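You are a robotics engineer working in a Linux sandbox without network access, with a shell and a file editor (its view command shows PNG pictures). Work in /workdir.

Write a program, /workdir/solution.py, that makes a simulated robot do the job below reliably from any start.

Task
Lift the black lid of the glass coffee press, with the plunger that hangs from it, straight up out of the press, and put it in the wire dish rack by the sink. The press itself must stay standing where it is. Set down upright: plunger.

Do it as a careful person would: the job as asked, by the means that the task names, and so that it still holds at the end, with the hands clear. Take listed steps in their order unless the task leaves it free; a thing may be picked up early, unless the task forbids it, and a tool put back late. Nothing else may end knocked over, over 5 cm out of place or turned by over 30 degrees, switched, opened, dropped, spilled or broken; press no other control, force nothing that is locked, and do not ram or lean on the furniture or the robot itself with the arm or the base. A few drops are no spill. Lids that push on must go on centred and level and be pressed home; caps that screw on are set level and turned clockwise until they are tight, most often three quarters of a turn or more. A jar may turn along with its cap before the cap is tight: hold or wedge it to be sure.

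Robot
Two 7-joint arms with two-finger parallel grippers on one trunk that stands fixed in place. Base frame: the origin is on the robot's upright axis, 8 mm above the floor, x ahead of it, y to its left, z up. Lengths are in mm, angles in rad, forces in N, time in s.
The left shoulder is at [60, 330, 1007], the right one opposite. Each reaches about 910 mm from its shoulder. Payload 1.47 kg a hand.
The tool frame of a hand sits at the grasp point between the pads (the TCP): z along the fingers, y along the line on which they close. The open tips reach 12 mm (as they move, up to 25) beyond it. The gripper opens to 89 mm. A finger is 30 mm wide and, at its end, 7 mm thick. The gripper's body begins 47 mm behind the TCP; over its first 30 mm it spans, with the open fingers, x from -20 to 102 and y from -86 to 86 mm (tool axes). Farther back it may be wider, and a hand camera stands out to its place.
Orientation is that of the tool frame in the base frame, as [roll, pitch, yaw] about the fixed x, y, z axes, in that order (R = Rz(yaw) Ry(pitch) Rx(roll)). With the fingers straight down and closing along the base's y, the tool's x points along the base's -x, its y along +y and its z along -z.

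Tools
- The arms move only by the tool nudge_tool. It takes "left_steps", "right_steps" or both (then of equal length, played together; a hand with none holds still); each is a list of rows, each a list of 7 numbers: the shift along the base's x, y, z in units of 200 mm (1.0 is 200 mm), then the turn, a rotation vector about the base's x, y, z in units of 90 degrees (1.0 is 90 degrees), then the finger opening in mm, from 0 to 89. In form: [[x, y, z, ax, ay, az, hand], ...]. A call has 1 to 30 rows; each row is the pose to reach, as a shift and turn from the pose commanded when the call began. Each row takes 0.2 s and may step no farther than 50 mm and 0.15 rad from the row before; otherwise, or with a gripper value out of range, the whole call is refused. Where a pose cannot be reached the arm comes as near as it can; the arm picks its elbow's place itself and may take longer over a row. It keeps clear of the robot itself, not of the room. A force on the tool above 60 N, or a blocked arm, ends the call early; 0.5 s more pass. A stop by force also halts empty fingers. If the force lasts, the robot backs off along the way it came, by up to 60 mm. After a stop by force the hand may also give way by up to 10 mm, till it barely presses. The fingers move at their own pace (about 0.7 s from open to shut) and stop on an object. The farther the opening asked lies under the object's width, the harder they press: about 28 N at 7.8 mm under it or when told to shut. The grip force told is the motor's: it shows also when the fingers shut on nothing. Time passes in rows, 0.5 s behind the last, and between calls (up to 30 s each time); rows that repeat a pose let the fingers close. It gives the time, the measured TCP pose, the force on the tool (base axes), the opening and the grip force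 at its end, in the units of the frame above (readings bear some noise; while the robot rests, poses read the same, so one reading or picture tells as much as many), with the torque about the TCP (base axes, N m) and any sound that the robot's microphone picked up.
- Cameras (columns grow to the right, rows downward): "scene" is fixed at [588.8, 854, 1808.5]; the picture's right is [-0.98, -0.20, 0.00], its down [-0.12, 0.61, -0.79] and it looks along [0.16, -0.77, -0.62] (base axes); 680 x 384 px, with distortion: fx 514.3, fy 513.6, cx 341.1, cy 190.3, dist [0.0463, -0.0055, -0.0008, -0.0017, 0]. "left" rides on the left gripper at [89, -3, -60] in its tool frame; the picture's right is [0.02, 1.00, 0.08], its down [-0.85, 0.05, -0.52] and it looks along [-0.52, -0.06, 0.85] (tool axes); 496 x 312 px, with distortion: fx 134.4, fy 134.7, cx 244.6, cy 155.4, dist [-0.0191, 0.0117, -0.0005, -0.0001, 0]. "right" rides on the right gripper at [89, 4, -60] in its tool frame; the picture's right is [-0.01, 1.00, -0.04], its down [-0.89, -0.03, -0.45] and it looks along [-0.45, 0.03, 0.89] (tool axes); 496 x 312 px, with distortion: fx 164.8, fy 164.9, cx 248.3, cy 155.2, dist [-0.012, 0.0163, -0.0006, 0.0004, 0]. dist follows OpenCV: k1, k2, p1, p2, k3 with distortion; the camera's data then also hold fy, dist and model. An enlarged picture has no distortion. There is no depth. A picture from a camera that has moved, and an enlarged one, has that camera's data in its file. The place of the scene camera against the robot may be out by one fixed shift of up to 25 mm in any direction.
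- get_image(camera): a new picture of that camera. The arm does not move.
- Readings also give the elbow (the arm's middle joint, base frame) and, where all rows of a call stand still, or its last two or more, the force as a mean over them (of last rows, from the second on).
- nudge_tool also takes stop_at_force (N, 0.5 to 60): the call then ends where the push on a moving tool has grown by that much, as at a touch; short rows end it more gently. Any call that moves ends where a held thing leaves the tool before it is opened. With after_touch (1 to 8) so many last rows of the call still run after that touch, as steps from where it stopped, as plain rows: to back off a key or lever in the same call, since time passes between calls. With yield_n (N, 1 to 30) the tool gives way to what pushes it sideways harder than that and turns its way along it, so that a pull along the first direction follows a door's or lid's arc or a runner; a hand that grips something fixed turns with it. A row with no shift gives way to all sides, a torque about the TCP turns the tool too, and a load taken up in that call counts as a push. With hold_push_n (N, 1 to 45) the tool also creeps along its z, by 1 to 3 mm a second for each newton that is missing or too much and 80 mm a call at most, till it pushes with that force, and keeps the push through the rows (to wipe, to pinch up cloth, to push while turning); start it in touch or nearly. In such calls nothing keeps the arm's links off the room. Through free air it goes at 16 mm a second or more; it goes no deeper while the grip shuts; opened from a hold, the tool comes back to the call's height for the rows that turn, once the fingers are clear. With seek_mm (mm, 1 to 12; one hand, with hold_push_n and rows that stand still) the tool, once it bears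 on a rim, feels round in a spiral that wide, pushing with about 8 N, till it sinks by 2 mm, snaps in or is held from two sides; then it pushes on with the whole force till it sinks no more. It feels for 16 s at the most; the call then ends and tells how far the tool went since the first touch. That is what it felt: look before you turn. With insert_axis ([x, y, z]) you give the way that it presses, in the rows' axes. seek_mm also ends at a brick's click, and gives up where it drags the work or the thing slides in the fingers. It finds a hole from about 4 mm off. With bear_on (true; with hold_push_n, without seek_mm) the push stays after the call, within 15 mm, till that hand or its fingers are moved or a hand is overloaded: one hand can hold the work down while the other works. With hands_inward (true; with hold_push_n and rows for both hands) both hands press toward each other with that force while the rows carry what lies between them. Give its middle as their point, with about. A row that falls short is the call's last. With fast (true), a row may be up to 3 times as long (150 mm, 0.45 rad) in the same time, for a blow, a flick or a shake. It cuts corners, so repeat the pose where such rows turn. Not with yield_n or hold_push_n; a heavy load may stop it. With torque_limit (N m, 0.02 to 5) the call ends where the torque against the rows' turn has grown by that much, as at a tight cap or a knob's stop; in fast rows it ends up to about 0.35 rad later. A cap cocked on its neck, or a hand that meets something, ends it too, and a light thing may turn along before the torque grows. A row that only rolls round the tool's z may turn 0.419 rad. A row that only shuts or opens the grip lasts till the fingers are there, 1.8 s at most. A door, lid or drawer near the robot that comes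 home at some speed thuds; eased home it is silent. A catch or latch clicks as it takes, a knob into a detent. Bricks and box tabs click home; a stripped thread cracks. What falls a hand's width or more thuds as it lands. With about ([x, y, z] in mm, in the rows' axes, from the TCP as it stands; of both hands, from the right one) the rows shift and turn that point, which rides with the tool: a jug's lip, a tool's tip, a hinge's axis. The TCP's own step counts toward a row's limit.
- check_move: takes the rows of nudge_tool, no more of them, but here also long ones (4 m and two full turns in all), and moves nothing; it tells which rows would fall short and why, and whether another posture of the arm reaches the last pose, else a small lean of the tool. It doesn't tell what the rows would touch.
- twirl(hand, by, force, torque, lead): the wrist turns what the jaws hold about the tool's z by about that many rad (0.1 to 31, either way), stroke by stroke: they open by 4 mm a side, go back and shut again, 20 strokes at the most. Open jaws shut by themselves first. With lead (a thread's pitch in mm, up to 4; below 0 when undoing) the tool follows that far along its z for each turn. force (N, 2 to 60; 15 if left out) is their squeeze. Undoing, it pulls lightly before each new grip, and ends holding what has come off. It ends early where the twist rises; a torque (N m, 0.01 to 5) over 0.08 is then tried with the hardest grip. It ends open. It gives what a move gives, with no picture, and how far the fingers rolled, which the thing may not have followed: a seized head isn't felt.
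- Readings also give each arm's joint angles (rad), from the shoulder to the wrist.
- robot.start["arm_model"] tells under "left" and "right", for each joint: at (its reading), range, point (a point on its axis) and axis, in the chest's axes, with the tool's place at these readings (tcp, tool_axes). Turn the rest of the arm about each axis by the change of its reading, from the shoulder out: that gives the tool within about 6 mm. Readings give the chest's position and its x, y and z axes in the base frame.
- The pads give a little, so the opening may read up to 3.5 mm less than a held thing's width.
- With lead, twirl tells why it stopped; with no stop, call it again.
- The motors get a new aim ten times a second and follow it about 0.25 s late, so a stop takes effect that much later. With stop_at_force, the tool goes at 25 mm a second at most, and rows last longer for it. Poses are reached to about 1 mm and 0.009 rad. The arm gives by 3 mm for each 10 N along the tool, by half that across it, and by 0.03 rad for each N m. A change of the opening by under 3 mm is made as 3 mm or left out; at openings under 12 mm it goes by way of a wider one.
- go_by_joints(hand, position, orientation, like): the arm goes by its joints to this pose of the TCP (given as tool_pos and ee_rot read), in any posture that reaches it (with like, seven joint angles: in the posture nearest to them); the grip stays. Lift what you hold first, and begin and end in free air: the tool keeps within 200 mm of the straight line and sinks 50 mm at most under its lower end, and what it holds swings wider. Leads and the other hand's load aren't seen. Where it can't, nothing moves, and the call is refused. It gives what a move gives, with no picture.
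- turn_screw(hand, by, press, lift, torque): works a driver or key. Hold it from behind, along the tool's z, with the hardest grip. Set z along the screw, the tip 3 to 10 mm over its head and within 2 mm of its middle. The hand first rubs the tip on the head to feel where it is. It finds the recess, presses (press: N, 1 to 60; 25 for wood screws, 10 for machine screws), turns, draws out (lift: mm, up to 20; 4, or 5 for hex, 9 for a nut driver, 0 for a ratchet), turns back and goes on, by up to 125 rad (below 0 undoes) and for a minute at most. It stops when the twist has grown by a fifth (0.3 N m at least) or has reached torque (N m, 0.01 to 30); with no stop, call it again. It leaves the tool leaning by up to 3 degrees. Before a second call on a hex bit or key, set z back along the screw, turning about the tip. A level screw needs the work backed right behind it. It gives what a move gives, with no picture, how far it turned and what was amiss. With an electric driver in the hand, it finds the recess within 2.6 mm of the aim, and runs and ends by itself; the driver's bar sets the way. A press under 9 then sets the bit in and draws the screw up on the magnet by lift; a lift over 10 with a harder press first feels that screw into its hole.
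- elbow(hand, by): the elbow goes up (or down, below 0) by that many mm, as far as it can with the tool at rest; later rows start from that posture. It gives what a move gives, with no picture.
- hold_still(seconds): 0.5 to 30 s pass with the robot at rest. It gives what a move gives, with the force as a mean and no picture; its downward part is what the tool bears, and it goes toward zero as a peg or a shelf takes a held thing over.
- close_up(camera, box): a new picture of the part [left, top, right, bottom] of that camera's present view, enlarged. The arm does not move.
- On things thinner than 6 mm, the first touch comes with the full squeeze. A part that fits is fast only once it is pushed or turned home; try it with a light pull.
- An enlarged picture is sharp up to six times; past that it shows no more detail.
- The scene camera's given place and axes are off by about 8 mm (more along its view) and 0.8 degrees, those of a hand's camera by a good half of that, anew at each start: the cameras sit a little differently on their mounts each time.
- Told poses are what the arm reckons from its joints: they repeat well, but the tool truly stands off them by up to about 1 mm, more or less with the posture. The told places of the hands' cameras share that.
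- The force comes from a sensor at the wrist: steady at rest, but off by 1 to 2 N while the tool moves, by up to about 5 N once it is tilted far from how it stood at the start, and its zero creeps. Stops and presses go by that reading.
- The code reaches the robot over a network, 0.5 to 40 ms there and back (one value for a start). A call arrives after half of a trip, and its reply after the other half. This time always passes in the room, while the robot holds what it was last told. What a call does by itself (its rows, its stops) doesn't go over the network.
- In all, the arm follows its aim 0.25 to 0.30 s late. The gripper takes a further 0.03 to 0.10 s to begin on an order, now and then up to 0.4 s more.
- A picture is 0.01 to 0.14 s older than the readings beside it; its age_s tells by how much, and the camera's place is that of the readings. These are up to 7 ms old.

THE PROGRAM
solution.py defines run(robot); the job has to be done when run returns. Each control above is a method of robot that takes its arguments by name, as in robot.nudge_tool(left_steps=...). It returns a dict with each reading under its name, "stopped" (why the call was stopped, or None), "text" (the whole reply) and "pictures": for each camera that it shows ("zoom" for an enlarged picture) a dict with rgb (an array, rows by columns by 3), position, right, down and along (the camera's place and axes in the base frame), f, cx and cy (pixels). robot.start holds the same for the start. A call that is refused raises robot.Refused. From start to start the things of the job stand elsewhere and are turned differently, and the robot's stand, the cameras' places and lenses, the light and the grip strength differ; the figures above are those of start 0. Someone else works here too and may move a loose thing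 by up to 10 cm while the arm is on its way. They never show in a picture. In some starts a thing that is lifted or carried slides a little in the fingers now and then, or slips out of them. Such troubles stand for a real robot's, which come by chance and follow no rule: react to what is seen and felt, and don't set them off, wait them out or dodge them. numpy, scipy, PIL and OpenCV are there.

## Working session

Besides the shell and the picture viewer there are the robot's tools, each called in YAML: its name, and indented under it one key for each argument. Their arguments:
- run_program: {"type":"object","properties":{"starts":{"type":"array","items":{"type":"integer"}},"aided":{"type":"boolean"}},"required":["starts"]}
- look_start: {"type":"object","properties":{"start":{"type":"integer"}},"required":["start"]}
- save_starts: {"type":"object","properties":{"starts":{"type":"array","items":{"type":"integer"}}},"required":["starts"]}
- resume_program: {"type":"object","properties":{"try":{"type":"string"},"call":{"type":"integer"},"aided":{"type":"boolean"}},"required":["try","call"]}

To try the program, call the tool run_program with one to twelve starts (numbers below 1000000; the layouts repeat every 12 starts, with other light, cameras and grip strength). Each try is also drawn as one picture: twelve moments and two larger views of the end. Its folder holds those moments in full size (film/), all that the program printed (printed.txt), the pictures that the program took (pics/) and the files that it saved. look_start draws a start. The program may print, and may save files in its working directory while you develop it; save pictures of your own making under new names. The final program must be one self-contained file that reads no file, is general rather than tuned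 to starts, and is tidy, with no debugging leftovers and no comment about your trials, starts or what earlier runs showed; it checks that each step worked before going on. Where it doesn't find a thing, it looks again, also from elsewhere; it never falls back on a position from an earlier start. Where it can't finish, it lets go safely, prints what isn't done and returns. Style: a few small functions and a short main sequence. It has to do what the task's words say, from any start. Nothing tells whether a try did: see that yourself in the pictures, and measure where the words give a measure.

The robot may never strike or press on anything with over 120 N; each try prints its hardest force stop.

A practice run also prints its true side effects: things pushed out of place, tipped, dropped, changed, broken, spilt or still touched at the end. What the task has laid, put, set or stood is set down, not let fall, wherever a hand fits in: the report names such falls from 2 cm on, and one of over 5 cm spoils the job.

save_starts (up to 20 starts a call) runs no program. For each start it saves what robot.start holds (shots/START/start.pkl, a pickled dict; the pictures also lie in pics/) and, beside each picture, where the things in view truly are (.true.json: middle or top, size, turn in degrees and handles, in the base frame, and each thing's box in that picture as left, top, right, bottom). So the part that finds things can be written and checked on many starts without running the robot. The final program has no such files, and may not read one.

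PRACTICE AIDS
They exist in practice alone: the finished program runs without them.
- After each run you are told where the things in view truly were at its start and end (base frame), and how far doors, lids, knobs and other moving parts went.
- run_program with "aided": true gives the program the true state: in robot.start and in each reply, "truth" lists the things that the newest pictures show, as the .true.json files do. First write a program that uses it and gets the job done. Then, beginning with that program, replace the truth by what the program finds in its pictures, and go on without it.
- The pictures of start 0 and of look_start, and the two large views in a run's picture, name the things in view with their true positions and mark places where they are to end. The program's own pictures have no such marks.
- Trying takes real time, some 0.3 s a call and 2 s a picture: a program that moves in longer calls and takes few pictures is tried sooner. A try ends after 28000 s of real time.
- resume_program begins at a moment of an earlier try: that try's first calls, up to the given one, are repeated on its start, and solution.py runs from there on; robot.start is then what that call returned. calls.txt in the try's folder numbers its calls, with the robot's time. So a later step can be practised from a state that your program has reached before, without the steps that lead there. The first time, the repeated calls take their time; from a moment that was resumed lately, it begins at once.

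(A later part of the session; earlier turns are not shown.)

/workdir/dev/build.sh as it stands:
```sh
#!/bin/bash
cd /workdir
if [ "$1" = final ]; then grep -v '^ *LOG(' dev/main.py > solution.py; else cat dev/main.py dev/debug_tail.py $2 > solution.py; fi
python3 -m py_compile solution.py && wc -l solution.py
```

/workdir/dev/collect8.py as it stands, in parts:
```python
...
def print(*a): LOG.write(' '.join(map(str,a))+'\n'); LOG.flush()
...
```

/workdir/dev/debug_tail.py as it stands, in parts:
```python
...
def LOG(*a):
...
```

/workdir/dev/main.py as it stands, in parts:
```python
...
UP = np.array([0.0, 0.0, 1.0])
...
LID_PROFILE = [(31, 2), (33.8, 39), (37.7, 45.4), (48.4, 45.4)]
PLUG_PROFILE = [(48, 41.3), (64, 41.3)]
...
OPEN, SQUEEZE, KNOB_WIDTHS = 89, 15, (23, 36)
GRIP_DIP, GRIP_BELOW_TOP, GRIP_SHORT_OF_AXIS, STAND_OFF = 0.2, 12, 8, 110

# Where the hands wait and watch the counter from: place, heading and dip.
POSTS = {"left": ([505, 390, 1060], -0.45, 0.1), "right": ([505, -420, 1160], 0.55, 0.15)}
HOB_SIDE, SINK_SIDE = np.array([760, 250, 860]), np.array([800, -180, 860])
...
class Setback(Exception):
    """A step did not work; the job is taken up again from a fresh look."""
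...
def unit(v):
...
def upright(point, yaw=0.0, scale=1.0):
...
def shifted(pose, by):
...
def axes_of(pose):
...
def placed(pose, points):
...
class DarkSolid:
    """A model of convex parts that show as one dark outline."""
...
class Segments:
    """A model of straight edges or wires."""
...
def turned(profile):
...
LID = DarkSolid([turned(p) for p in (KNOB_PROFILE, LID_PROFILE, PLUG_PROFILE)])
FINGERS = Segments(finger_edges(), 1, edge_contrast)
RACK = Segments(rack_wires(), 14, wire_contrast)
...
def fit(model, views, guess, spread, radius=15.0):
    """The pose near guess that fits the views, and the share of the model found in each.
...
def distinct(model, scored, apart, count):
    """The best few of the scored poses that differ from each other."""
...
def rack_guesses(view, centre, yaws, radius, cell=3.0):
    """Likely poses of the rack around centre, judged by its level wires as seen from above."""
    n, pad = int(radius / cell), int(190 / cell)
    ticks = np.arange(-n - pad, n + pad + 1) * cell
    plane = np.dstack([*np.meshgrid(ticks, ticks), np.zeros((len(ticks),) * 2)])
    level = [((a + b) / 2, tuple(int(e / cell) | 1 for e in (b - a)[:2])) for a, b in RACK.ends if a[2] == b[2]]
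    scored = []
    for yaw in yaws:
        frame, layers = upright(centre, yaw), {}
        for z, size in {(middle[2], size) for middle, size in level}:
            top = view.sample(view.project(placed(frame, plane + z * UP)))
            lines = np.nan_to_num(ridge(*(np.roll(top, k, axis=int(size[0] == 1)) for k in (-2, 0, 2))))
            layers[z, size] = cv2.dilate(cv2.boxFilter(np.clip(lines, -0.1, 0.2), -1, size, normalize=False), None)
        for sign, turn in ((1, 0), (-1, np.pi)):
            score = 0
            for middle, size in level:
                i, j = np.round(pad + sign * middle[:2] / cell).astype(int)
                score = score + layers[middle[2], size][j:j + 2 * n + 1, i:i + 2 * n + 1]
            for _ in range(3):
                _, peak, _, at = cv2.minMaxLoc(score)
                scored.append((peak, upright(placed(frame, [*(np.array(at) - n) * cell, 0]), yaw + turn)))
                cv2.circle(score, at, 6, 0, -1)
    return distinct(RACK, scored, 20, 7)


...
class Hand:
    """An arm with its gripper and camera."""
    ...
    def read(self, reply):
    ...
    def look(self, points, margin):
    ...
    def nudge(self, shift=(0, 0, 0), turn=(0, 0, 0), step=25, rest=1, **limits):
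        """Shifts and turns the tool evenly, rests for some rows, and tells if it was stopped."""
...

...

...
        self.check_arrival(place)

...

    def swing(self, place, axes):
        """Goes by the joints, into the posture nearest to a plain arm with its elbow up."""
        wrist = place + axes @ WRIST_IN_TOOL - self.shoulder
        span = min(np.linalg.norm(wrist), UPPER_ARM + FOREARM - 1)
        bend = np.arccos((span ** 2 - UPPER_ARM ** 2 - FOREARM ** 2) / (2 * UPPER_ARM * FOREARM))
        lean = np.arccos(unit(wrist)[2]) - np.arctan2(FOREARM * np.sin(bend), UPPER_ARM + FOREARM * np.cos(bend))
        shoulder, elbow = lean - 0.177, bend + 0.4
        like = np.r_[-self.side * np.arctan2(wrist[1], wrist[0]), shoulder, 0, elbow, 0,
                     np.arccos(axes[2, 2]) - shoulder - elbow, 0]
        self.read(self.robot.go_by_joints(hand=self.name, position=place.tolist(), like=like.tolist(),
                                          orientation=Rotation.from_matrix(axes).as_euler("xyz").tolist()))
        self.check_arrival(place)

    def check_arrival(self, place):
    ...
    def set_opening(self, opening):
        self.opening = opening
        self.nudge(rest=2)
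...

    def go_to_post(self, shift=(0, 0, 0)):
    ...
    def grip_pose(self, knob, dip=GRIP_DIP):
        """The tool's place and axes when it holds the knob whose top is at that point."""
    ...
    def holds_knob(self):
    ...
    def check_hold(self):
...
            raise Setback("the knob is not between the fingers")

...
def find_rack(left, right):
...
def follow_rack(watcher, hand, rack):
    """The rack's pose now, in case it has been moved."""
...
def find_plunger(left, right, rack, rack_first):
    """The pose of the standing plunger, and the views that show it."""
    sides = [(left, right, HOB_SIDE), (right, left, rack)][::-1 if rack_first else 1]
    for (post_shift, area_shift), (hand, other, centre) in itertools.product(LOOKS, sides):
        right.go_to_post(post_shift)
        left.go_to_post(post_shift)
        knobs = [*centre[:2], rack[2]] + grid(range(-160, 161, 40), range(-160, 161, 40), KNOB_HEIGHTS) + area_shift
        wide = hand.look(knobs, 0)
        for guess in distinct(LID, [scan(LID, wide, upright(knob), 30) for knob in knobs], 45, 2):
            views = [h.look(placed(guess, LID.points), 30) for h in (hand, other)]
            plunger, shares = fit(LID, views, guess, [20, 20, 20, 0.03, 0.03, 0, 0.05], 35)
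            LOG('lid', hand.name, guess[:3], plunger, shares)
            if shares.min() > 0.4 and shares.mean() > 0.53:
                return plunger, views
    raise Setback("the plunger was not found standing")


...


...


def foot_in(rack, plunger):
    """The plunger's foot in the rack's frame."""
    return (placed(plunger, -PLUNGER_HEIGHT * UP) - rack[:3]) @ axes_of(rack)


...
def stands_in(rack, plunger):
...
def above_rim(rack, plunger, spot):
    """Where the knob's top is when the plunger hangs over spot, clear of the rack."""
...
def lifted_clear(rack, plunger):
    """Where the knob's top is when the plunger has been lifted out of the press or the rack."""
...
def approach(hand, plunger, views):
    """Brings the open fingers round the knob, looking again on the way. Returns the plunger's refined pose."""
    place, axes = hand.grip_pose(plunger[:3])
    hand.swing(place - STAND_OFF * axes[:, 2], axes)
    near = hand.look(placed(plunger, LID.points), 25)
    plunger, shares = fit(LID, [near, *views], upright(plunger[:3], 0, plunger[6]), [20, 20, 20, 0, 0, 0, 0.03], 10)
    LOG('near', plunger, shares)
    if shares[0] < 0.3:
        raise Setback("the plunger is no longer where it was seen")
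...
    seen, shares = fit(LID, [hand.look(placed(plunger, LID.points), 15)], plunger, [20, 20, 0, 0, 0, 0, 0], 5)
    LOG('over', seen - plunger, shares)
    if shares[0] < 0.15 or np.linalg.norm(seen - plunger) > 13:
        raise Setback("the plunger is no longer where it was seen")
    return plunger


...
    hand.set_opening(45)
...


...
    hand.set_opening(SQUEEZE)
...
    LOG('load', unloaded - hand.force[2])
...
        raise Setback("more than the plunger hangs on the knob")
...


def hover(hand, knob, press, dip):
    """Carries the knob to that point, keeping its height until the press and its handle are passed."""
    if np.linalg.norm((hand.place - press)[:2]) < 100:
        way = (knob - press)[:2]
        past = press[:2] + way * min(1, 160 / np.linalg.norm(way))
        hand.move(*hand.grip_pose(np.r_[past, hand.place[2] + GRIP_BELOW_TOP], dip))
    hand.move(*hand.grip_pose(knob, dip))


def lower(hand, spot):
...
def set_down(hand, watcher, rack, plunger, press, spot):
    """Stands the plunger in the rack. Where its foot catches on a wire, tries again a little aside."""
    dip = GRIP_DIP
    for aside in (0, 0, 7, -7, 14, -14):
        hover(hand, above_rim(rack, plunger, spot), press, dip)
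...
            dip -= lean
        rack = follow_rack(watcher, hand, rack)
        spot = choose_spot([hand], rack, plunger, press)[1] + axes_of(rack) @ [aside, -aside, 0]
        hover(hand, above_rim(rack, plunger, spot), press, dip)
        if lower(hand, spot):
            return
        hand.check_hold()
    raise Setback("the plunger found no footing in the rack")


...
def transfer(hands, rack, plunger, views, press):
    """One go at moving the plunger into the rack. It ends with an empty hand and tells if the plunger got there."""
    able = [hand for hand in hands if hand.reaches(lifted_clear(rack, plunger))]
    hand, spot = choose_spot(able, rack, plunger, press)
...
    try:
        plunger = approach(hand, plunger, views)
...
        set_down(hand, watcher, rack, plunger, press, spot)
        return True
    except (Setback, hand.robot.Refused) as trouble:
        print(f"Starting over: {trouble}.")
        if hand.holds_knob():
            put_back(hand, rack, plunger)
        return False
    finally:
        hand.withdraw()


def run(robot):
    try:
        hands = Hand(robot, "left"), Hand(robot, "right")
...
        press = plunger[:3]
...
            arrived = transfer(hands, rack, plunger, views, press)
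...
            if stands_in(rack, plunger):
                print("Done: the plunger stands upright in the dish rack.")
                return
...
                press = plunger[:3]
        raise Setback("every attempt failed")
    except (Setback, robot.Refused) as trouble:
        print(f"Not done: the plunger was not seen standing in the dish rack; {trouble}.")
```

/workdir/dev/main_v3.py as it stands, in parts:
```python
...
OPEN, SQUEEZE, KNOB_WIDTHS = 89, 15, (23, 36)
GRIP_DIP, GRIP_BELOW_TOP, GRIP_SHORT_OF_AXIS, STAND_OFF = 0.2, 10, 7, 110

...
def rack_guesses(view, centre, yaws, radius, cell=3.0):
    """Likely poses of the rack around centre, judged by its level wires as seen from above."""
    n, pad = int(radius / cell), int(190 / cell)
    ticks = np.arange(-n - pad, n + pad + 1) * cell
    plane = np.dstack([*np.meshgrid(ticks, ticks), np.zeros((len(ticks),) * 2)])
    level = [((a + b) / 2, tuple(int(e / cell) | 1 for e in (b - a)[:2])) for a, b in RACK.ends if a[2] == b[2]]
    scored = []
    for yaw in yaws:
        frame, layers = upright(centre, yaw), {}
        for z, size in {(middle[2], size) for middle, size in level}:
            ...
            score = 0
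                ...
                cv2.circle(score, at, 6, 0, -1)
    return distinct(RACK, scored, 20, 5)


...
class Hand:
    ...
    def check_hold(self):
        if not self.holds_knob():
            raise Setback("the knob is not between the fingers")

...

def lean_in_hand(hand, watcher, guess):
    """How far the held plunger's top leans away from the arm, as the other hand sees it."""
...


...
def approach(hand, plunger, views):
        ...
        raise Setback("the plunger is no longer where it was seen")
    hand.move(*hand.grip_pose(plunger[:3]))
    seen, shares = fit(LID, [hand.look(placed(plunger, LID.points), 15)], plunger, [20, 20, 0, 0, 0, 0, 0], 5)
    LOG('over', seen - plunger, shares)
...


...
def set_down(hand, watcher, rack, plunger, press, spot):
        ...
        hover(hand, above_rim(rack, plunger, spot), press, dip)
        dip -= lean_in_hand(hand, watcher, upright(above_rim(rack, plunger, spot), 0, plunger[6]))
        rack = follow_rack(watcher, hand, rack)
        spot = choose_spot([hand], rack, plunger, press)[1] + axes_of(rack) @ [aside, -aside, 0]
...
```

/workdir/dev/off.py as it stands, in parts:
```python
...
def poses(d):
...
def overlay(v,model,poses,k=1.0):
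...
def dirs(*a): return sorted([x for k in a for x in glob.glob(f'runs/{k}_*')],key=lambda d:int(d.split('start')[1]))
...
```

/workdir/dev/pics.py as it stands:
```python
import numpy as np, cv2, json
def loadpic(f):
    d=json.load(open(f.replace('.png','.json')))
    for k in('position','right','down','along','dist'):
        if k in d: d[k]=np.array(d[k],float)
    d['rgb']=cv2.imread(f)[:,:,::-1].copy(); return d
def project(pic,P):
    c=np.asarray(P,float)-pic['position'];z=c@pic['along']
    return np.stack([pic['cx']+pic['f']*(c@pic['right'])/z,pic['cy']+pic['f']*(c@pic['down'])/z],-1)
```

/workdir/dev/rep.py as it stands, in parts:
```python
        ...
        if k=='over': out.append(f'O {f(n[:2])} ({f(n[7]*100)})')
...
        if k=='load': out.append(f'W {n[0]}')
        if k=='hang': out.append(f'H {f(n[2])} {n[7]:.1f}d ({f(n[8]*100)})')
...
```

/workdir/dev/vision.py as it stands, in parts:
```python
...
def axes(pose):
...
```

```bash
cd /workdir && diff -q dev/main.py dev/main_v3.py; python3 - <<'E'
s=open('dev/main_v3.py').read()
def rep(a,b):
    global s
    assert s.count(a)==1,(s.count(a),a)
    s=s.replace(a,b)
def between(a,b,new):
    global s
    i=s.index(a);j=s.index(b,i) if b else len(s)
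    s=s[:i]+new+s[j:]
rep("STAND_OFF = 0.2, 10, 7, 110","STAND_OFF = 0.2, 12, 8, 110")
rep("distinct(RACK, scored, 20, 5)","distinct(RACK, scored, 20, 7)")
between("    def head_for(","    def swing(",'''    def head_for(self, place, axes, **pace):
        self.nudge(place - self.place, Rotation.from_matrix(axes @ self.axes.T).as_rotvec(), **pace)

    def move(self, place, axes, **pace):
        self.head_for(place, axes, **pace)
        self.check_hold()
        self.check_arrival(place)

    def rise_to(self, height, step=15, rest=1):
        self.move(np.r_[self.place[:2], max(height, self.place[2])], self.axes, step=step, rest=rest)

''')
rep("        if not self.holds_knob():","        if self.opening == SQUEEZE and not self.holds_knob():")
rep("""        self.opening = opening
        self.nudge(rest=2)
""","""        self.opening = opening
        self.nudge(rest=2)
        self.check_hold()
""")
between("def lean_in_hand(","def foot_in(",'''def survey(left, right, rack, rack_first):
    """A fresh look from the posts: the rack, the plunger and the views of the plunger."""
    right.go_to_post()
    left.go_to_post()
    rack = follow_rack(right, left, rack)
    return rack, *find_plunger(left, right, rack, rack_first)


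def sag_and_lean(hand, watcher, plunger):
    """How low the watcher sees the plunger hang in the hand, and how its top leans away; nan if unseen."""
    ahead = np.cross(UP, hand.axes[:, 1])
    guess = upright(hand.place + GRIP_BELOW_TOP * UP + GRIP_SHORT_OF_AXIS * ahead, 0, plunger[6])
    seen, shares = fit(LID, [watcher.look(placed(guess, LID.points), 35)], guess, [6, 6, 40, 0.06, 0.06, 0, 0], 22)
    LOG('hang', seen - guess, np.degrees(axes_of(seen)[:, 2] @ ahead), shares)
    return (guess[2] - seen[2], axes_of(seen)[:, 2] @ ahead) if shares[0] > 0.25 else (np.nan, np.nan)


''')
rep("    hand.move(*hand.grip_pose(plunger[:3]))\n","    hand.move(*hand.grip_pose(plunger[:3] + 5 * UP))\n")
between("def pick_up(","def hover(",'''def feel_for_lid(hand):
    """Lets the fingers down until they touch the lid, so that they reach as far below the knob as they can."""
    hand.set_opening(45)
    hand.nudge(-14 * UP, step=1, rest=0, stop_at_force=2)
    hand.nudge(UP)


def pick_up(hand, watcher, rack, plunger):
    """Grips the knob and lifts it straight up, checking load and grip while the press still guides the foot."""
    top, unloaded = lifted_clear(rack, plunger)[2] - GRIP_BELOW_TOP, hand.force[2]
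    hand.set_opening(SQUEEZE)
    LOG('grip', hand.place)
    sag_at_grip, _ = sag_and_lean(hand, watcher, plunger)
    hand.rise_to(hand.place[2] + 19, step=5, rest=3)
    LOG('load', unloaded - hand.force[2])
    if unloaded - hand.force[2] > 4.5:
        raise Setback("more than the plunger hangs on the knob")
    hand.rise_to(top - 42)
    sag, _ = sag_and_lean(hand, watcher, plunger)
    if sag - sag_at_grip > 7:
        raise Setback("the knob has slid down in the fingers")
    hand.rise_to(top)


''')
rep("""    hand.move(*hand.grip_pose(knob, dip))
    hand.check_hold()
""","""    hand.move(*hand.grip_pose(knob, dip))
""")
rep("        dip -= lean_in_hand(hand, watcher, upright(above_rim(rack, plunger, spot), 0, plunger[6]))\n",
"""        _, lean = sag_and_lean(hand, watcher, plunger)
        if abs(lean) > 0.025:
            dip -= lean
""")
rep("""    try:
        plunger = approach(hand, plunger, views)
        pick_up(hand, rack, plunger)
        set_down(hand, hands[hand is hands[0]], rack, plunger, press, spot)
""","""    watcher = next(other for other in hands if other is not hand)
    try:
        plunger = approach(hand, plunger, views)
        feel_for_lid(hand)
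        pick_up(hand, watcher, rack, plunger)
        set_down(hand, watcher, rack, plunger, press, spot)
""")
between("def run(robot)",None,'''def run(robot):
    try:
        hands = Hand(robot, "left"), Hand(robot, "right")
        rack, plunger, views = survey(*hands, find_rack(*hands), rack_first=False)
        press = plunger[:3]
        for _ in range(8):
            arrived = transfer(hands, rack, plunger, views, press)
            rack, plunger, views = survey(*hands, rack, rack_first=arrived)
            if stands_in(rack, plunger):
                print("Done: the plunger stands upright in the dish rack.")
                return
            if abs(plunger[2] - press[2]) < 15:
                press = plunger[:3]
        raise Setback("every attempt failed")
    except (Setback, robot.Refused) as trouble:
        print(f"Not done: the plunger was not seen standing in the dish rack; {trouble}.")
''')
open('dev/main.py','w').write(s)
r=open('dev/rep.py').read()
if "k=='grip'" not in r:
    r=r.replace("        if k=='load'","        if k=='grip': out.append(f'G {pt[2]-n[2]:.1f}')\n        if k=='load'")
    open('dev/rep.py','w').write(r)
E
dev/build.sh
```

```text
655 solution.py
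```

run_program:
  starts: [2,1006,204,208,1005,109]

```text
start 2: the program ran to its end; ended at 56 s after 46 calls; force stops 0; side effects: none; picture: runs/017_start2/film.png
truly, at the start (base frame, mm): plunger middle [737.0, 179.0, 983.0], turned -106.0 degrees; dish rack middle [862.0, -180.0, 908.0], turned 1.0 degrees; coffee press middle [730.0, 154.0, 948.0], turned -106.0 degrees
truly, at the end (base frame, mm): plunger middle [834.0, -248.0, 974.0], turned -137.0 degrees; dish rack middle [862.0, -180.0, 908.0], turned 1.0 degrees; coffee press middle [730.0, 154.0, 948.0], turned -106.0 degrees; cooker back left knob middle [540.0, 416.0, 802.0], turned to 180.0 degrees (shut 180.0, open 0.0); cooker back right knob middle [542.0, 324.0, 802.0], turned to 180.0 degrees (shut 180.0, open 0.0); cooker front left knob middle [539.0, 507.0, 802.0], turned to 180.0 degrees (shut 180.0, open 0.0); cooker front right knob middle [544.0, 233.0, 802.0], turned to 180.0 degrees (shut 180.0, open 0.0); cooker oven dial middle [546.0, 142.0, 802.0], turned to 0.0 degrees (shut 0.0, open 260.0)
truly, parts that move: cooker back left knob turns from 180 (shut) to 0 (open) degrees: 180 at the start, 180 to 180 on the way, 180 at the end; cooker back right knob turns from 180 (shut) to 0 (open) degrees: 180 at the start, 180 to 180 on the way, 180 at the end; cooker front left knob turns from 180 (shut) to 0 (open) degrees: 180 at the start, 180 to 180 on the way, 180 at the end; cooker front right knob turns from 180 (shut) to 0 (open) degrees: 180 at the start, 180 to 180 on the way, 180 at the end; cooker oven dial turns from 0 (shut) to 260 (open) degrees: 0 at the start, 0 to 0 on the way, 0 at the end; galley sink tap spout turns from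 0 (shut) to 60 (open) degrees: 0 at the start, 0 to 0 on the way, 0 at the end
Done: the plunger stands upright in the dish rack.

start 1006: the program ran to its end; ended at 58 s after 46 calls; force stops 0; side effects: none; picture: runs/017_start1006/film.png
truly, at the start (base frame, mm): plunger middle [724.0, 223.0, 998.0], turned -92.0 degrees; dish rack middle [853.0, -192.0, 920.0], turned -154.0 degrees; coffee press middle [723.0, 196.0, 962.0], turned -92.0 degrees
truly, at the end (base frame, mm): plunger middle [812.0, -139.0, 989.0], turned -115.0 degrees; dish rack middle [853.0, -192.0, 920.0], turned -154.0 degrees; coffee press middle [723.0, 196.0, 962.0], turned -92.0 degrees; cooker back left knob middle [535.0, 411.0, 814.0], turned to 180.0 degrees (shut 180.0, open 0.0); cooker back right knob middle [541.0, 320.0, 814.0], turned to 180.0 degrees (shut 180.0, open 0.0); cooker front left knob middle [529.0, 502.0, 814.0], turned to 180.0 degrees (shut 180.0, open 0.0); cooker front right knob middle [547.0, 229.0, 814.0], turned to 180.0 degrees (shut 180.0, open 0.0); cooker oven dial middle [553.0, 138.0, 814.0], turned to 0.0 degrees (shut 0.0, open 260.0); pot lid middle [894.0, 485.0, 900.0], turned 143.0 degrees
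truly, parts that move: cooker back left knob turns from 180 (shut) to 0 (open) degrees: 180 at the start, 180 to 180 on the way, 180 at the end; cooker back right knob turns from 180 (shut) to 0 (open) degrees: 180 at the start, 180 to 180 on the way, 180 at the end; cooker front left knob turns from 180 (shut) to 0 (open) degrees: 180 at the start, 180 to 180 on the way, 180 at the end; cooker front right knob turns from 180 (shut) to 0 (open) degrees: 180 at the start, 180 to 180 on the way, 180 at the end; cooker oven dial turns from 0 (shut) to 260 (open) degrees: 0 at the start, 0 to 0 on the way, 0 at the end
Done: the plunger stands upright in the dish rack.

start 204: the program ran to its end; ended at 59 s after 46 calls; force stops 0; side effects: none; picture: runs/017_start204/film.png
truly, at the start (base frame, mm): plunger middle [749.0, 195.0, 977.0], turned -99.0 degrees; dish rack middle [869.0, -185.0, 905.0], turned -13.0 degrees; coffee press middle [745.0, 170.0, 943.0], turned -99.0 degrees
truly, at the end (base frame, mm): plunger middle [759.0, -228.0, 969.0], turned -125.0 degrees; dish rack middle [869.0, -185.0, 905.0], turned -13.0 degrees; coffee press middle [745.0, 170.0, 943.0], turned -99.0 degrees; cooker back left knob middle [551.0, 416.0, 799.0], turned to 180.0 degrees (shut 180.0, open 0.0); cooker back right knob middle [554.0, 324.0, 799.0], turned to 180.0 degrees (shut 180.0, open 0.0); cooker front left knob middle [548.0, 507.0, 799.0], turned to 180.0 degrees (shut 180.0, open 0.0); cooker front right knob middle [557.0, 233.0, 799.0], turned to 180.0 degrees (shut 180.0, open 0.0); cooker oven dial middle [560.0, 142.0, 799.0], turned to -0.0 degrees (shut 0.0, open 260.0)
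truly, parts that move: cooker back left knob turns from 180 (shut) to 0 (open) degrees: 180 at the start, 180 to 180 on the way, 180 at the end; cooker back right knob turns from 180 (shut) to 0 (open) degrees: 180 at the start, 180 to 180 on the way, 180 at the end; cooker front left knob turns from 180 (shut) to 0 (open) degrees: 180 at the start, 180 to 180 on the way, 180 at the end; cooker front right knob turns from 180 (shut) to 0 (open) degrees: 180 at the start, 180 to 180 on the way, 180 at the end; cooker oven dial turns from 0 (shut) to 260 (open) degrees: -0 at the start, -0 to -0 on the way, -0 at the end
Done: the plunger stands upright in the dish rack.

start 208: the program ran to its end; ended at 58 s after 46 calls; force stops 0; side effects: none; picture: runs/017_start208/film.png
truly, at the start (base frame, mm): plunger middle [739.0, 218.0, 1001.0], turned -90.0 degrees; dish rack middle [816.0, -192.0, 920.0], turned -174.0 degrees; coffee press middle [739.0, 191.0, 964.0], turned -90.0 degrees
truly, at the end (base frame, mm): plunger middle [767.0, -126.0, 991.0], turned -115.0 degrees; dish rack middle [816.0, -192.0, 920.0], turned -174.0 degrees; coffee press middle [739.0, 191.0, 964.0], turned -90.0 degrees; cooker back left knob middle [542.0, 421.0, 814.0], turned to 180.0 degrees (shut 180.0, open 0.0); cooker back right knob middle [542.0, 330.0, 814.0], turned to 180.0 degrees (shut 180.0, open 0.0); cooker front left knob middle [542.0, 512.0, 814.0], turned to 180.0 degrees (shut 180.0, open 0.0); cooker front right knob middle [543.0, 239.0, 814.0], turned to 180.0 degrees (shut 180.0, open 0.0); cooker oven dial middle [543.0, 147.0, 814.0], turned to -0.0 degrees (shut 0.0, open 260.0)
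truly, parts that move: cooker back left knob turns from 180 (shut) to 0 (open) degrees: 180 at the start, 180 to 180 on the way, 180 at the end; cooker back right knob turns from 180 (shut) to 0 (open) degrees: 180 at the start, 180 to 180 on the way, 180 at the end; cooker front left knob turns from 180 (shut) to 0 (open) degrees: 180 at the start, 180 to 180 on the way, 180 at the end; cooker front right knob turns from 180 (shut) to 0 (open) degrees: 180 at the start, 180 to 180 on the way, 180 at the end; cooker oven dial turns from 0 (shut) to 260 (open) degrees: -0 at the start, -0 to -0 on the way, -0 at the end
Done: the plunger stands upright in the dish rack.

start 1005: the program ran to its end; ended at 118 s after 90 calls; force stops 0; side effects: none; picture: runs/017_start1005/film.png
truly, at the start (base frame, mm): plunger middle [704.0, 201.0, 989.0], turned -96.0 degrees; dish rack middle [722.0, -253.0, 913.0], turned 176.0 degrees; coffee press middle [701.0, 176.0, 954.0], turned -96.0 degrees
truly, at the end (base frame, mm): plunger middle [696.0, -184.0, 980.0], turned -135.0 degrees; dish rack middle [722.0, -253.0, 913.0], turned 176.0 degrees; coffee press middle [700.0, 177.0, 954.0], turned -95.0 degrees; cooker back left knob middle [527.0, 430.0, 807.0], turned to 180.0 degrees (shut 180.0, open 0.0); cooker back right knob middle [523.0, 338.0, 807.0], turned to 180.0 degrees (shut 180.0, open 0.0); cooker front left knob middle [531.0, 521.0, 807.0], turned to 180.0 degrees (shut 180.0, open 0.0); cooker front right knob middle [518.0, 247.0, 807.0], turned to 180.0 degrees (shut 180.0, open 0.0); cooker oven dial middle [514.0, 156.0, 807.0], turned to -0.0 degrees (shut 0.0, open 260.0)
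truly, parts that move: cooker back left knob turns from 180 (shut) to 0 (open) degrees: 180 at the start, 180 to 180 on the way, 180 at the end; cooker back right knob turns from 180 (shut) to 0 (open) degrees: 180 at the start, 180 to 180 on the way, 180 at the end; cooker front left knob turns from 180 (shut) to 0 (open) degrees: 180 at the start, 180 to 180 on the way, 180 at the end; cooker front right knob turns from 180 (shut) to 0 (open) degrees: 180 at the start, 180 to 180 on the way, 180 at the end; cooker oven dial turns from 0 (shut) to 260 (open) degrees: -0 at the start, -0 to -0 on the way, -0 at the end
Starting over: the knob is not between the fingers.
Starting over: the knob has slid down in the fingers.
Done: the plunger stands upright in the dish rack.

start 109: the program ran to its end; ended at 56 s after 46 calls; force stops 0; side effects: none; picture: runs/017_start109/film.png
truly, at the start (base frame, mm): plunger middle [726.0, 233.0, 984.0], turned -105.0 degrees; dish rack middle [871.0, -155.0, 907.0], turned 26.0 degrees; coffee press middle [719.0, 208.0, 948.0], turned -105.0 degrees; cooker oven dial middle [555.0, 160.0, 801.0], turned to 0.0 degrees (shut 0.0, open 260.0); cooker front right knob middle [549.0, 251.0, 801.0], turned to 180.0 degrees (shut 180.0, open 0.0)
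truly, at the end (base frame, mm): plunger middle [879.0, -230.0, 974.0], turned -140.0 degrees; dish rack middle [871.0, -155.0, 907.0], turned 26.0 degrees; coffee press middle [719.0, 208.0, 948.0], turned -105.0 degrees; cooker back left knob middle [536.0, 433.0, 801.0], turned to 180.0 degrees (shut 180.0, open 0.0); cooker back right knob middle [543.0, 342.0, 801.0], turned to 180.0 degrees (shut 180.0, open 0.0); cooker front left knob middle [530.0, 524.0, 801.0], turned to 180.0 degrees (shut 180.0, open 0.0); cooker front right knob middle [549.0, 251.0, 801.0], turned to 180.0 degrees (shut 180.0, open 0.0); cooker oven dial middle [555.0, 160.0, 801.0], turned to 0.0 degrees (shut 0.0, open 260.0)
truly, parts that move: cooker oven dial turns from 0 (shut) to 260 (open) degrees: 0 at the start, 0 to 0 on the way, 0 at the end; cooker front right knob turns from 180 (shut) to 0 (open) degrees: 180 at the start, 180 to 180 on the way, 180 at the end; cooker back left knob turns from 180 (shut) to 0 (open) degrees: 180 at the start, 180 to 180 on the way, 180 at the end; cooker back right knob turns from 180 (shut) to 0 (open) degrees: 180 at the start, 180 to 180 on the way, 180 at the end; cooker front left knob turns from 180 (shut) to 0 (open) degrees: 180 at the start, 180 to 180 on the way, 180 at the end; galley sink tap spout turns from 0 (shut) to 60 (open) degrees: 0 at the start, 0 to 0 on the way, 0 at the end
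Done: the plunger stands upright in the dish rack.
```

```bash
cd /workdir && n=$(ls runs | tail -1 | cut -c1-3); python3 dev/rep.py $n | sed -E 's/R2? [-0-9,]+ \([0-9]+\) ?//g; s/L\([0-9,]+\) ?//g' | cut -c1-420; grep 'left the\|heard' runs/${n}_*/log.txt | cut -c1-160 | head
```

```text
2(2) N 0,0,0 (61) O -1,0 (71) G 14.7 H 1 -0.1d (45) W 2.0 H 3 -0.1d (41) H 4 3.2d (34) D 1 c 65
109(1) N 0,0,0 (53) O 0,0 (75) G 15.7 H -1 -0.8d (46) W 1.4 H 3 -1.0d (53) H -1 3.1d (37) D -0 c 56
204(0) N -2,0,3 (60) O 1,0 (71) G 13.5 H -1 -0.0d (45) W 1.9 H 0 0.3d (50) H -6 -1.4d (49) D 10 c 69
208(4) N -1,1,1 (68) O -1,-1 (59) G 16.1 H -18 0.9d (22) W 0.6 H 12 0.5d (64) H 8 0.2d (41) D -1 c 68
1005(9) N -2,0,2 (54) O 2,0 (75) G 14.3 H 4 0.3d (37) W 2.4 N -2,3,2 (52) O 1,0 (82) G 14.4 H 9 1.8d (37) W 2.8 H -2 -0.3d (42) D 1 N -4,3,2 (49) O 1,0 (77) G 14.2 H 3 0.3d (39) W 2.8 H 3 0.4d (52) H 3 0.6d (50) D -4 c 77
1006(10) N -2,-1,3 (56) O 1,0 (67) G 14.7 H 1 1.1d (42) W 3.2 H 3 0.8d (62) H -2 0.5d (54) D 4 c 65
R [-0.1  1.  -0. ] [1.5 1.3 1.3]
R2 [ 0.1  0.8 -0.3] [1.9 1.1 1.5]
N [-1.5  0.8  1.6] [1.1 1.4 1.1]
runs/017_start1005/log.txt:    left t 32.1 [ 695.2  203.3 1166.6] F [ 0.3  0.4 -0.1] gap 15.1 0.1 stopped in row 6 (left hand): the held thing left the tool; th
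```

```bash
cd /workdir && cat > dev/t22.py <<'E'
from off import *
def held(d):
    """(view, guess, logged) of each look at the held plunger"""
    V=views(d);out=[];pl={};rt,pt=poses(d)
    for l in open(d+'/log.txt'):
        n=np.array([float(x) for x in re.findall(r'-?\d+\.?\d*',l)])
        w=l.split()
        if w[0] in('left','right') and w[1]=='t': pl[w[0]]=n[1:4]
        if w[0]=='view': v=V[int(w[1])]
        if w[0]=='near': sc=n[6]
        if w[0]=='grip': g=pt[2]-n[2]
        if w[0]=='hang':
            h='left' if v.name=='right' else 'right';p=pl[h];a=unit(np.r_[(p-[60,330*(1 if h=='left' else -1),0])[:2],0])
            out.append((v,upright(p+12*UP+8*a,0,sc),n,a,g))
    return out
if __name__=='__main__':
    ims=[]
    for d in ('runs/017_start2','runs/017_start208','runs/017_start1005'):
        H=held(d);H=H[1:4] if len(H)>3 else H
        ims.append(np.hstack([overlay(v,LID,[g+n[:7]],0.8) for v,g,n,a,_ in H]))
    cv2.imwrite('/tmp/o.png',np.vstack(ims))
E
python3 dev/t22.py
```

```text
(no output)
```

View /tmp/o.png

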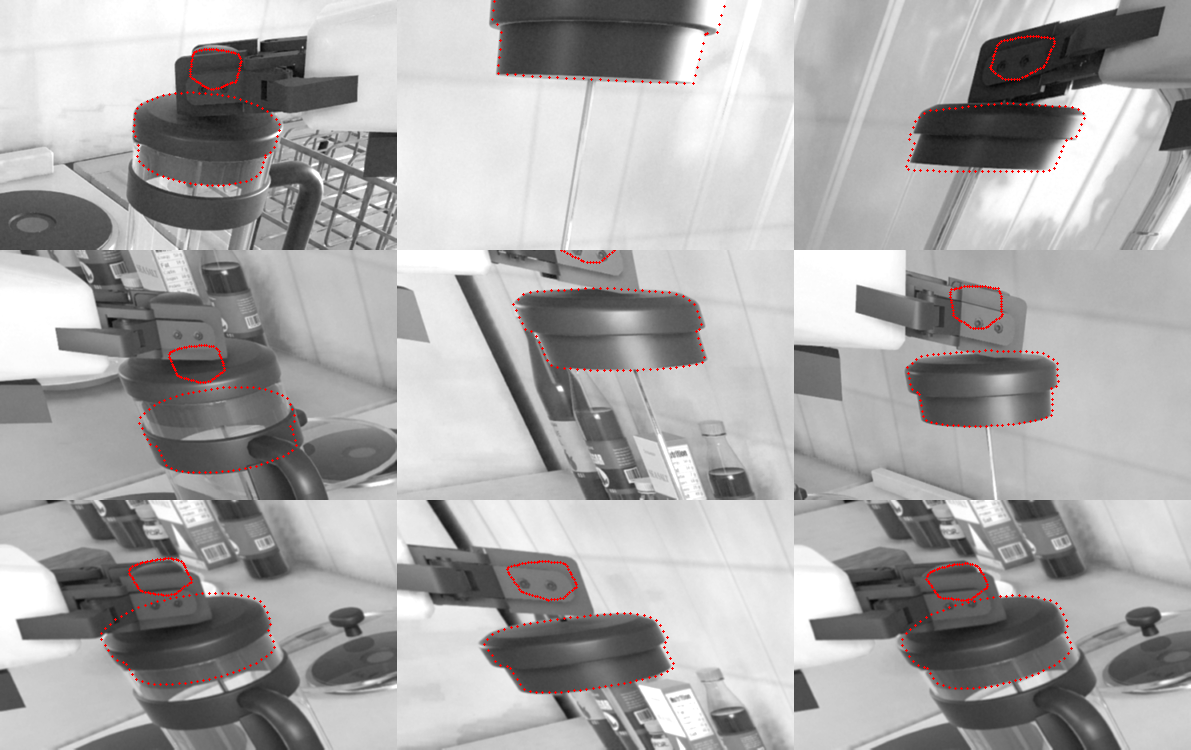

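```bash
cd /workdir && cat > dev/t23.py <<'E'
from off import *
CAP=DarkSolid(LID.parts[1:])
def hang(v,g,r=22):
    s,sh=fit(CAP,[v],g,[3,3,40,.06,.06,0,0],r);return g[2]-s[2],axes_of(s)[:,2],sh[0]
for d in dirs(*sys.argv[1:]):
    V=views(d);pl={};out=[d.split('start')[1]];ref={}
    for l in open(d+'/log.txt'):
        n=np.array([float(x) for x in re.findall(r'-?\d+\.?\d*',l)]);w=l.split()
        if w[0] in('left','right') and w[1]=='t':
            pl[w[0]]=n[1:4]
            if 40<n[7]<50: g0=n[1:4]
        if w[0]=='view': i=int(w[1]);v=V[i]
        if w[0]=='lid': ref={u.name:u for u in V[i-1:i+1]}
        if w[0]=='near': P=n[:7];first=True
        if w[0]=='hang':
            h='left' if v.name=='right' else 'right';p=pl[h];a=unit(np.r_[(p-[60,330*(1 if h=='left' else -1),0])[:2],0])
            if first: s0,_,sh=hang(ref[v.name],P,8);out.append(f'ref {s0:.0f}({sh*100:.0f})');first=False
            if abs(p[2]-g0[2])<3: continue
            g=upright(np.r_[(p+8*a)[:2],P[2]+p[2]-g0[2]],0,P[6]);s,ax,sh=hang(v,g)
            out.append(f'sag {s-s0:.0f} {np.degrees(ax@a):.1f}d({sh*100:.0f})')
        if w[0]=='lower' and abs(p[1]-P[1])>50:
            rt,pt=poses(d);out.append(f'true {pl[h][2]-(rt[2]+24+190*pt[6])-(g0[2]-pt[2]):.0f}')
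    print(*out,end=' | ')
E
python3 dev/t23.py 017; echo; python3 dev/t23.py 012 013
```

```text
2 ref 2(71) sag -1 -0.1d(50) sag -4 0.7d(69) true 3 | 109 ref 1(80) sag -4 -0.8d(62) sag 2 1.4d(68) true 2 | 204 ref 4(86) sag 1 0.3d(81) sag 7 -1.3d(82) true 8 | 208 ref -5(57) sag -2 0.6d(75) sag 3 0.4d(77) true 4 | 1005 ref 1(85) ref 1(76) sag 6 -0.2d(77) ref 1(81) sag 0 0.4d(73) sag 1 0.4d(77) true 0 | 1006 ref 3(68) sag 1 0.8d(90) sag 5 0.5d(85) true 3 | 
200 ref -5(78) sag 2 0.1d(80) true 1 | 201 ref -2(84) sag 1 -0.8d(81) true 0 | 202 ref -10(69) sag 5 -0.2d(86) true -1 | 203 ref 5(72) sag -4 0.3d(86) true -2 | 204 ref 4(86) sag 11 -2.1d(99) true 13 | 205 ref 1(88) sag -3 -0.5d(83) true 75 ref -4(87) sag -1 -0.3d(87) true -65 | 206 ref -1(78) sag 0 0.0d(96) true 1 | 207 ref 3(74) sag -3 -0.1d(87) true -0 | 208 ref -6(55) sag 19 -0.7d(100) true 17 | 209 ref -0(70) sag 4 -0.4d(86) true 3 | 210 ref 1(72) sag -2 -0.1d(80) true -0 | 211 ref -4(86) sag 2 0.1d(85) true -0 | 1000 ref 2(65) sag -1 0.2d(93) true 0 | 1001 ref 3(62) sag 0 0.3d(83) true 0 | 1002 ref -9(71) sag 5 -0.0d(76) true -0 | 1003 ref -4(80) sag 1 0.4d(86) true -1 | 1004 ref -3(84) sag 2 -1.4d(80) true 4 | 1005 ref 1(82) sag 10 -1.2d(97) true 10 | 1006 | 1007 ref 2(79) sag -0 -0.1d(86) true -1 | 1008 ref 2(84) sag -0 0.1d(76) true -1 | 1009 ref -1(82) sag -0 0.1d(76) true 1 | 1010 ref 0(68) sag 3 -0.8d(86) true 5 | 1011 ref -6(74) sag 0 0.1d(91) true -0 | 
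```

```bash
cd /workdir && cp dev/main.py dev/main_v4.py && python3 - <<'E'
s=open('dev/main_v4.py').read()
def rep(a,b):
    global s
    assert s.count(a)==1,(s.count(a),a)
    s=s.replace(a,b)
def between(a,b,new):
    global s
    i=s.index(a);j=s.index(b,i) if b else len(s)
    s=s[:i]+new+s[j:]
rep("STAND_OFF = 0.2, 12, 8, 110","STAND_OFF = 0.2, 14, 8, 110")
rep("([505, 390, 1060], -0.45, 0.1)","([505, 390, 1070], -0.45, 0.0)")
rep("FINGERS = Segments(","HELD_LID = DarkSolid([turned(p) for p in (LID_PROFILE, PLUG_PROFILE)])\nFINGERS = Segments(")
rep('"""The pose of the standing plunger, and the views that show it."""','"""The pose of the standing plunger, and each hand\'s view of it."""')
rep("""            views = [h.look(placed(guess, LID.points), 30) for h in (hand, other)]
            plunger, shares = fit(LID, views, guess,""","""            views = {h: h.look(placed(guess, LID.points), 30) for h in (hand, other)}
            plunger, shares = fit(LID, [*views.values()], guess,""")
between("def sag_and_lean(","def foot_in(",'''def sag_and_axis(model, view, expected):
    """How far below the expected pose a view shows the lid, and the lid's axis; nan if it does not show."""
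    seen, shares = fit(model, [view], expected, [3, 3, 40, 0.06, 0.06, 0, 0], 24)
    LOG('hang', seen - expected, np.degrees(np.hypot(*seen[3:5])), shares)
    return (expected[2] - seen[2], axes_of(seen)[:, 2]) if shares[0] > 0.4 else (np.nan, UP * np.nan)


''')
rep("""    plunger, shares = fit(LID, [near, *views], upright(plunger[:3], 0, plunger[6]), [20, 20, 20, 0, 0, 0, 0.03], 10)
""","""    guess = upright(plunger[:3], 0, plunger[6])
    plunger, shares = fit(LID, [near, *views.values()], guess, [20, 20, 20, 0, 0, 0, 0.03], 10)
""")
rep("plunger[:3] + 5 * UP","plunger[:3] + 6 * UP")
rep("hand.nudge(-14 * UP, step=1","hand.nudge(-16 * UP, step=1")
between("def pick_up(","def hover(",'''def pick_up(hand, watcher, rack, plunger, view_before):
    """Grips the knob and lifts it straight up, checking load and grip while the press still guides the foot."""
    start, top, unloaded = hand.place, lifted_clear(rack, plunger)[2] - GRIP_BELOW_TOP, hand.force[2]
    sag_before, _ = sag_and_axis(LID, view_before, plunger)
    hand.set_opening(SQUEEZE)
    LOG('grip', hand.place)
    hand.rise_to(start[2] + 19, step=5, rest=3)
    LOG('load', unloaded - hand.force[2])
    if unloaded - hand.force[2] > 5:
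        raise Setback("more than the plunger hangs on the knob")
    hand.rise_to(top - 42)
    lifted = shifted(plunger, hand.place - start)
    sag, _ = sag_and_axis(HELD_LID, watcher.look(placed(lifted, LID.points), 35), lifted)
    if sag - sag_before > 9:
        raise Setback("the knob has slid down in the fingers")
    hand.rise_to(top)


''')
rep("""        hover(hand, above_rim(rack, plunger, spot), press, dip)
        _, lean = sag_and_lean(hand, watcher, plunger)
        if abs(lean) > 0.025:
            dip -= lean
""","""        hanging = upright(above_rim(rack, plunger, spot), 0, plunger[6])
        hover(hand, hanging[:3], press, dip)
        _, axis = sag_and_axis(HELD_LID, watcher.look(placed(hanging, LID.points), 35), hanging)
        lean = axis @ np.cross(UP, hand.axes[:, 1])
        if abs(lean) > 0.025:
            dip -= lean
""")
rep("pick_up(hand, watcher, rack, plunger)\n        set","pick_up(hand, watcher, rack, plunger, views[watcher])\n        set")
open('dev/main.py','w').write(s)
E
dev/build.sh; cat > dev/r.sh <<'E'
#!/bin/bash
cd /workdir; n=${1:-$(ls runs | tail -1 | cut -c1-3)}
python3 dev/rep.py $n | sed -E 's/R2? [-0-9,]+ \([0-9]+\) ?//g; s/L\([0-9,]+\) ?//g; s/ [0-9.]+d / /g' | cut -c1-330; grep 'left the\|heard' runs/${n}_*/log.txt | cut -c1-75 | head
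E
chmod +x dev/r.sh
```

```text
658 solution.py
```

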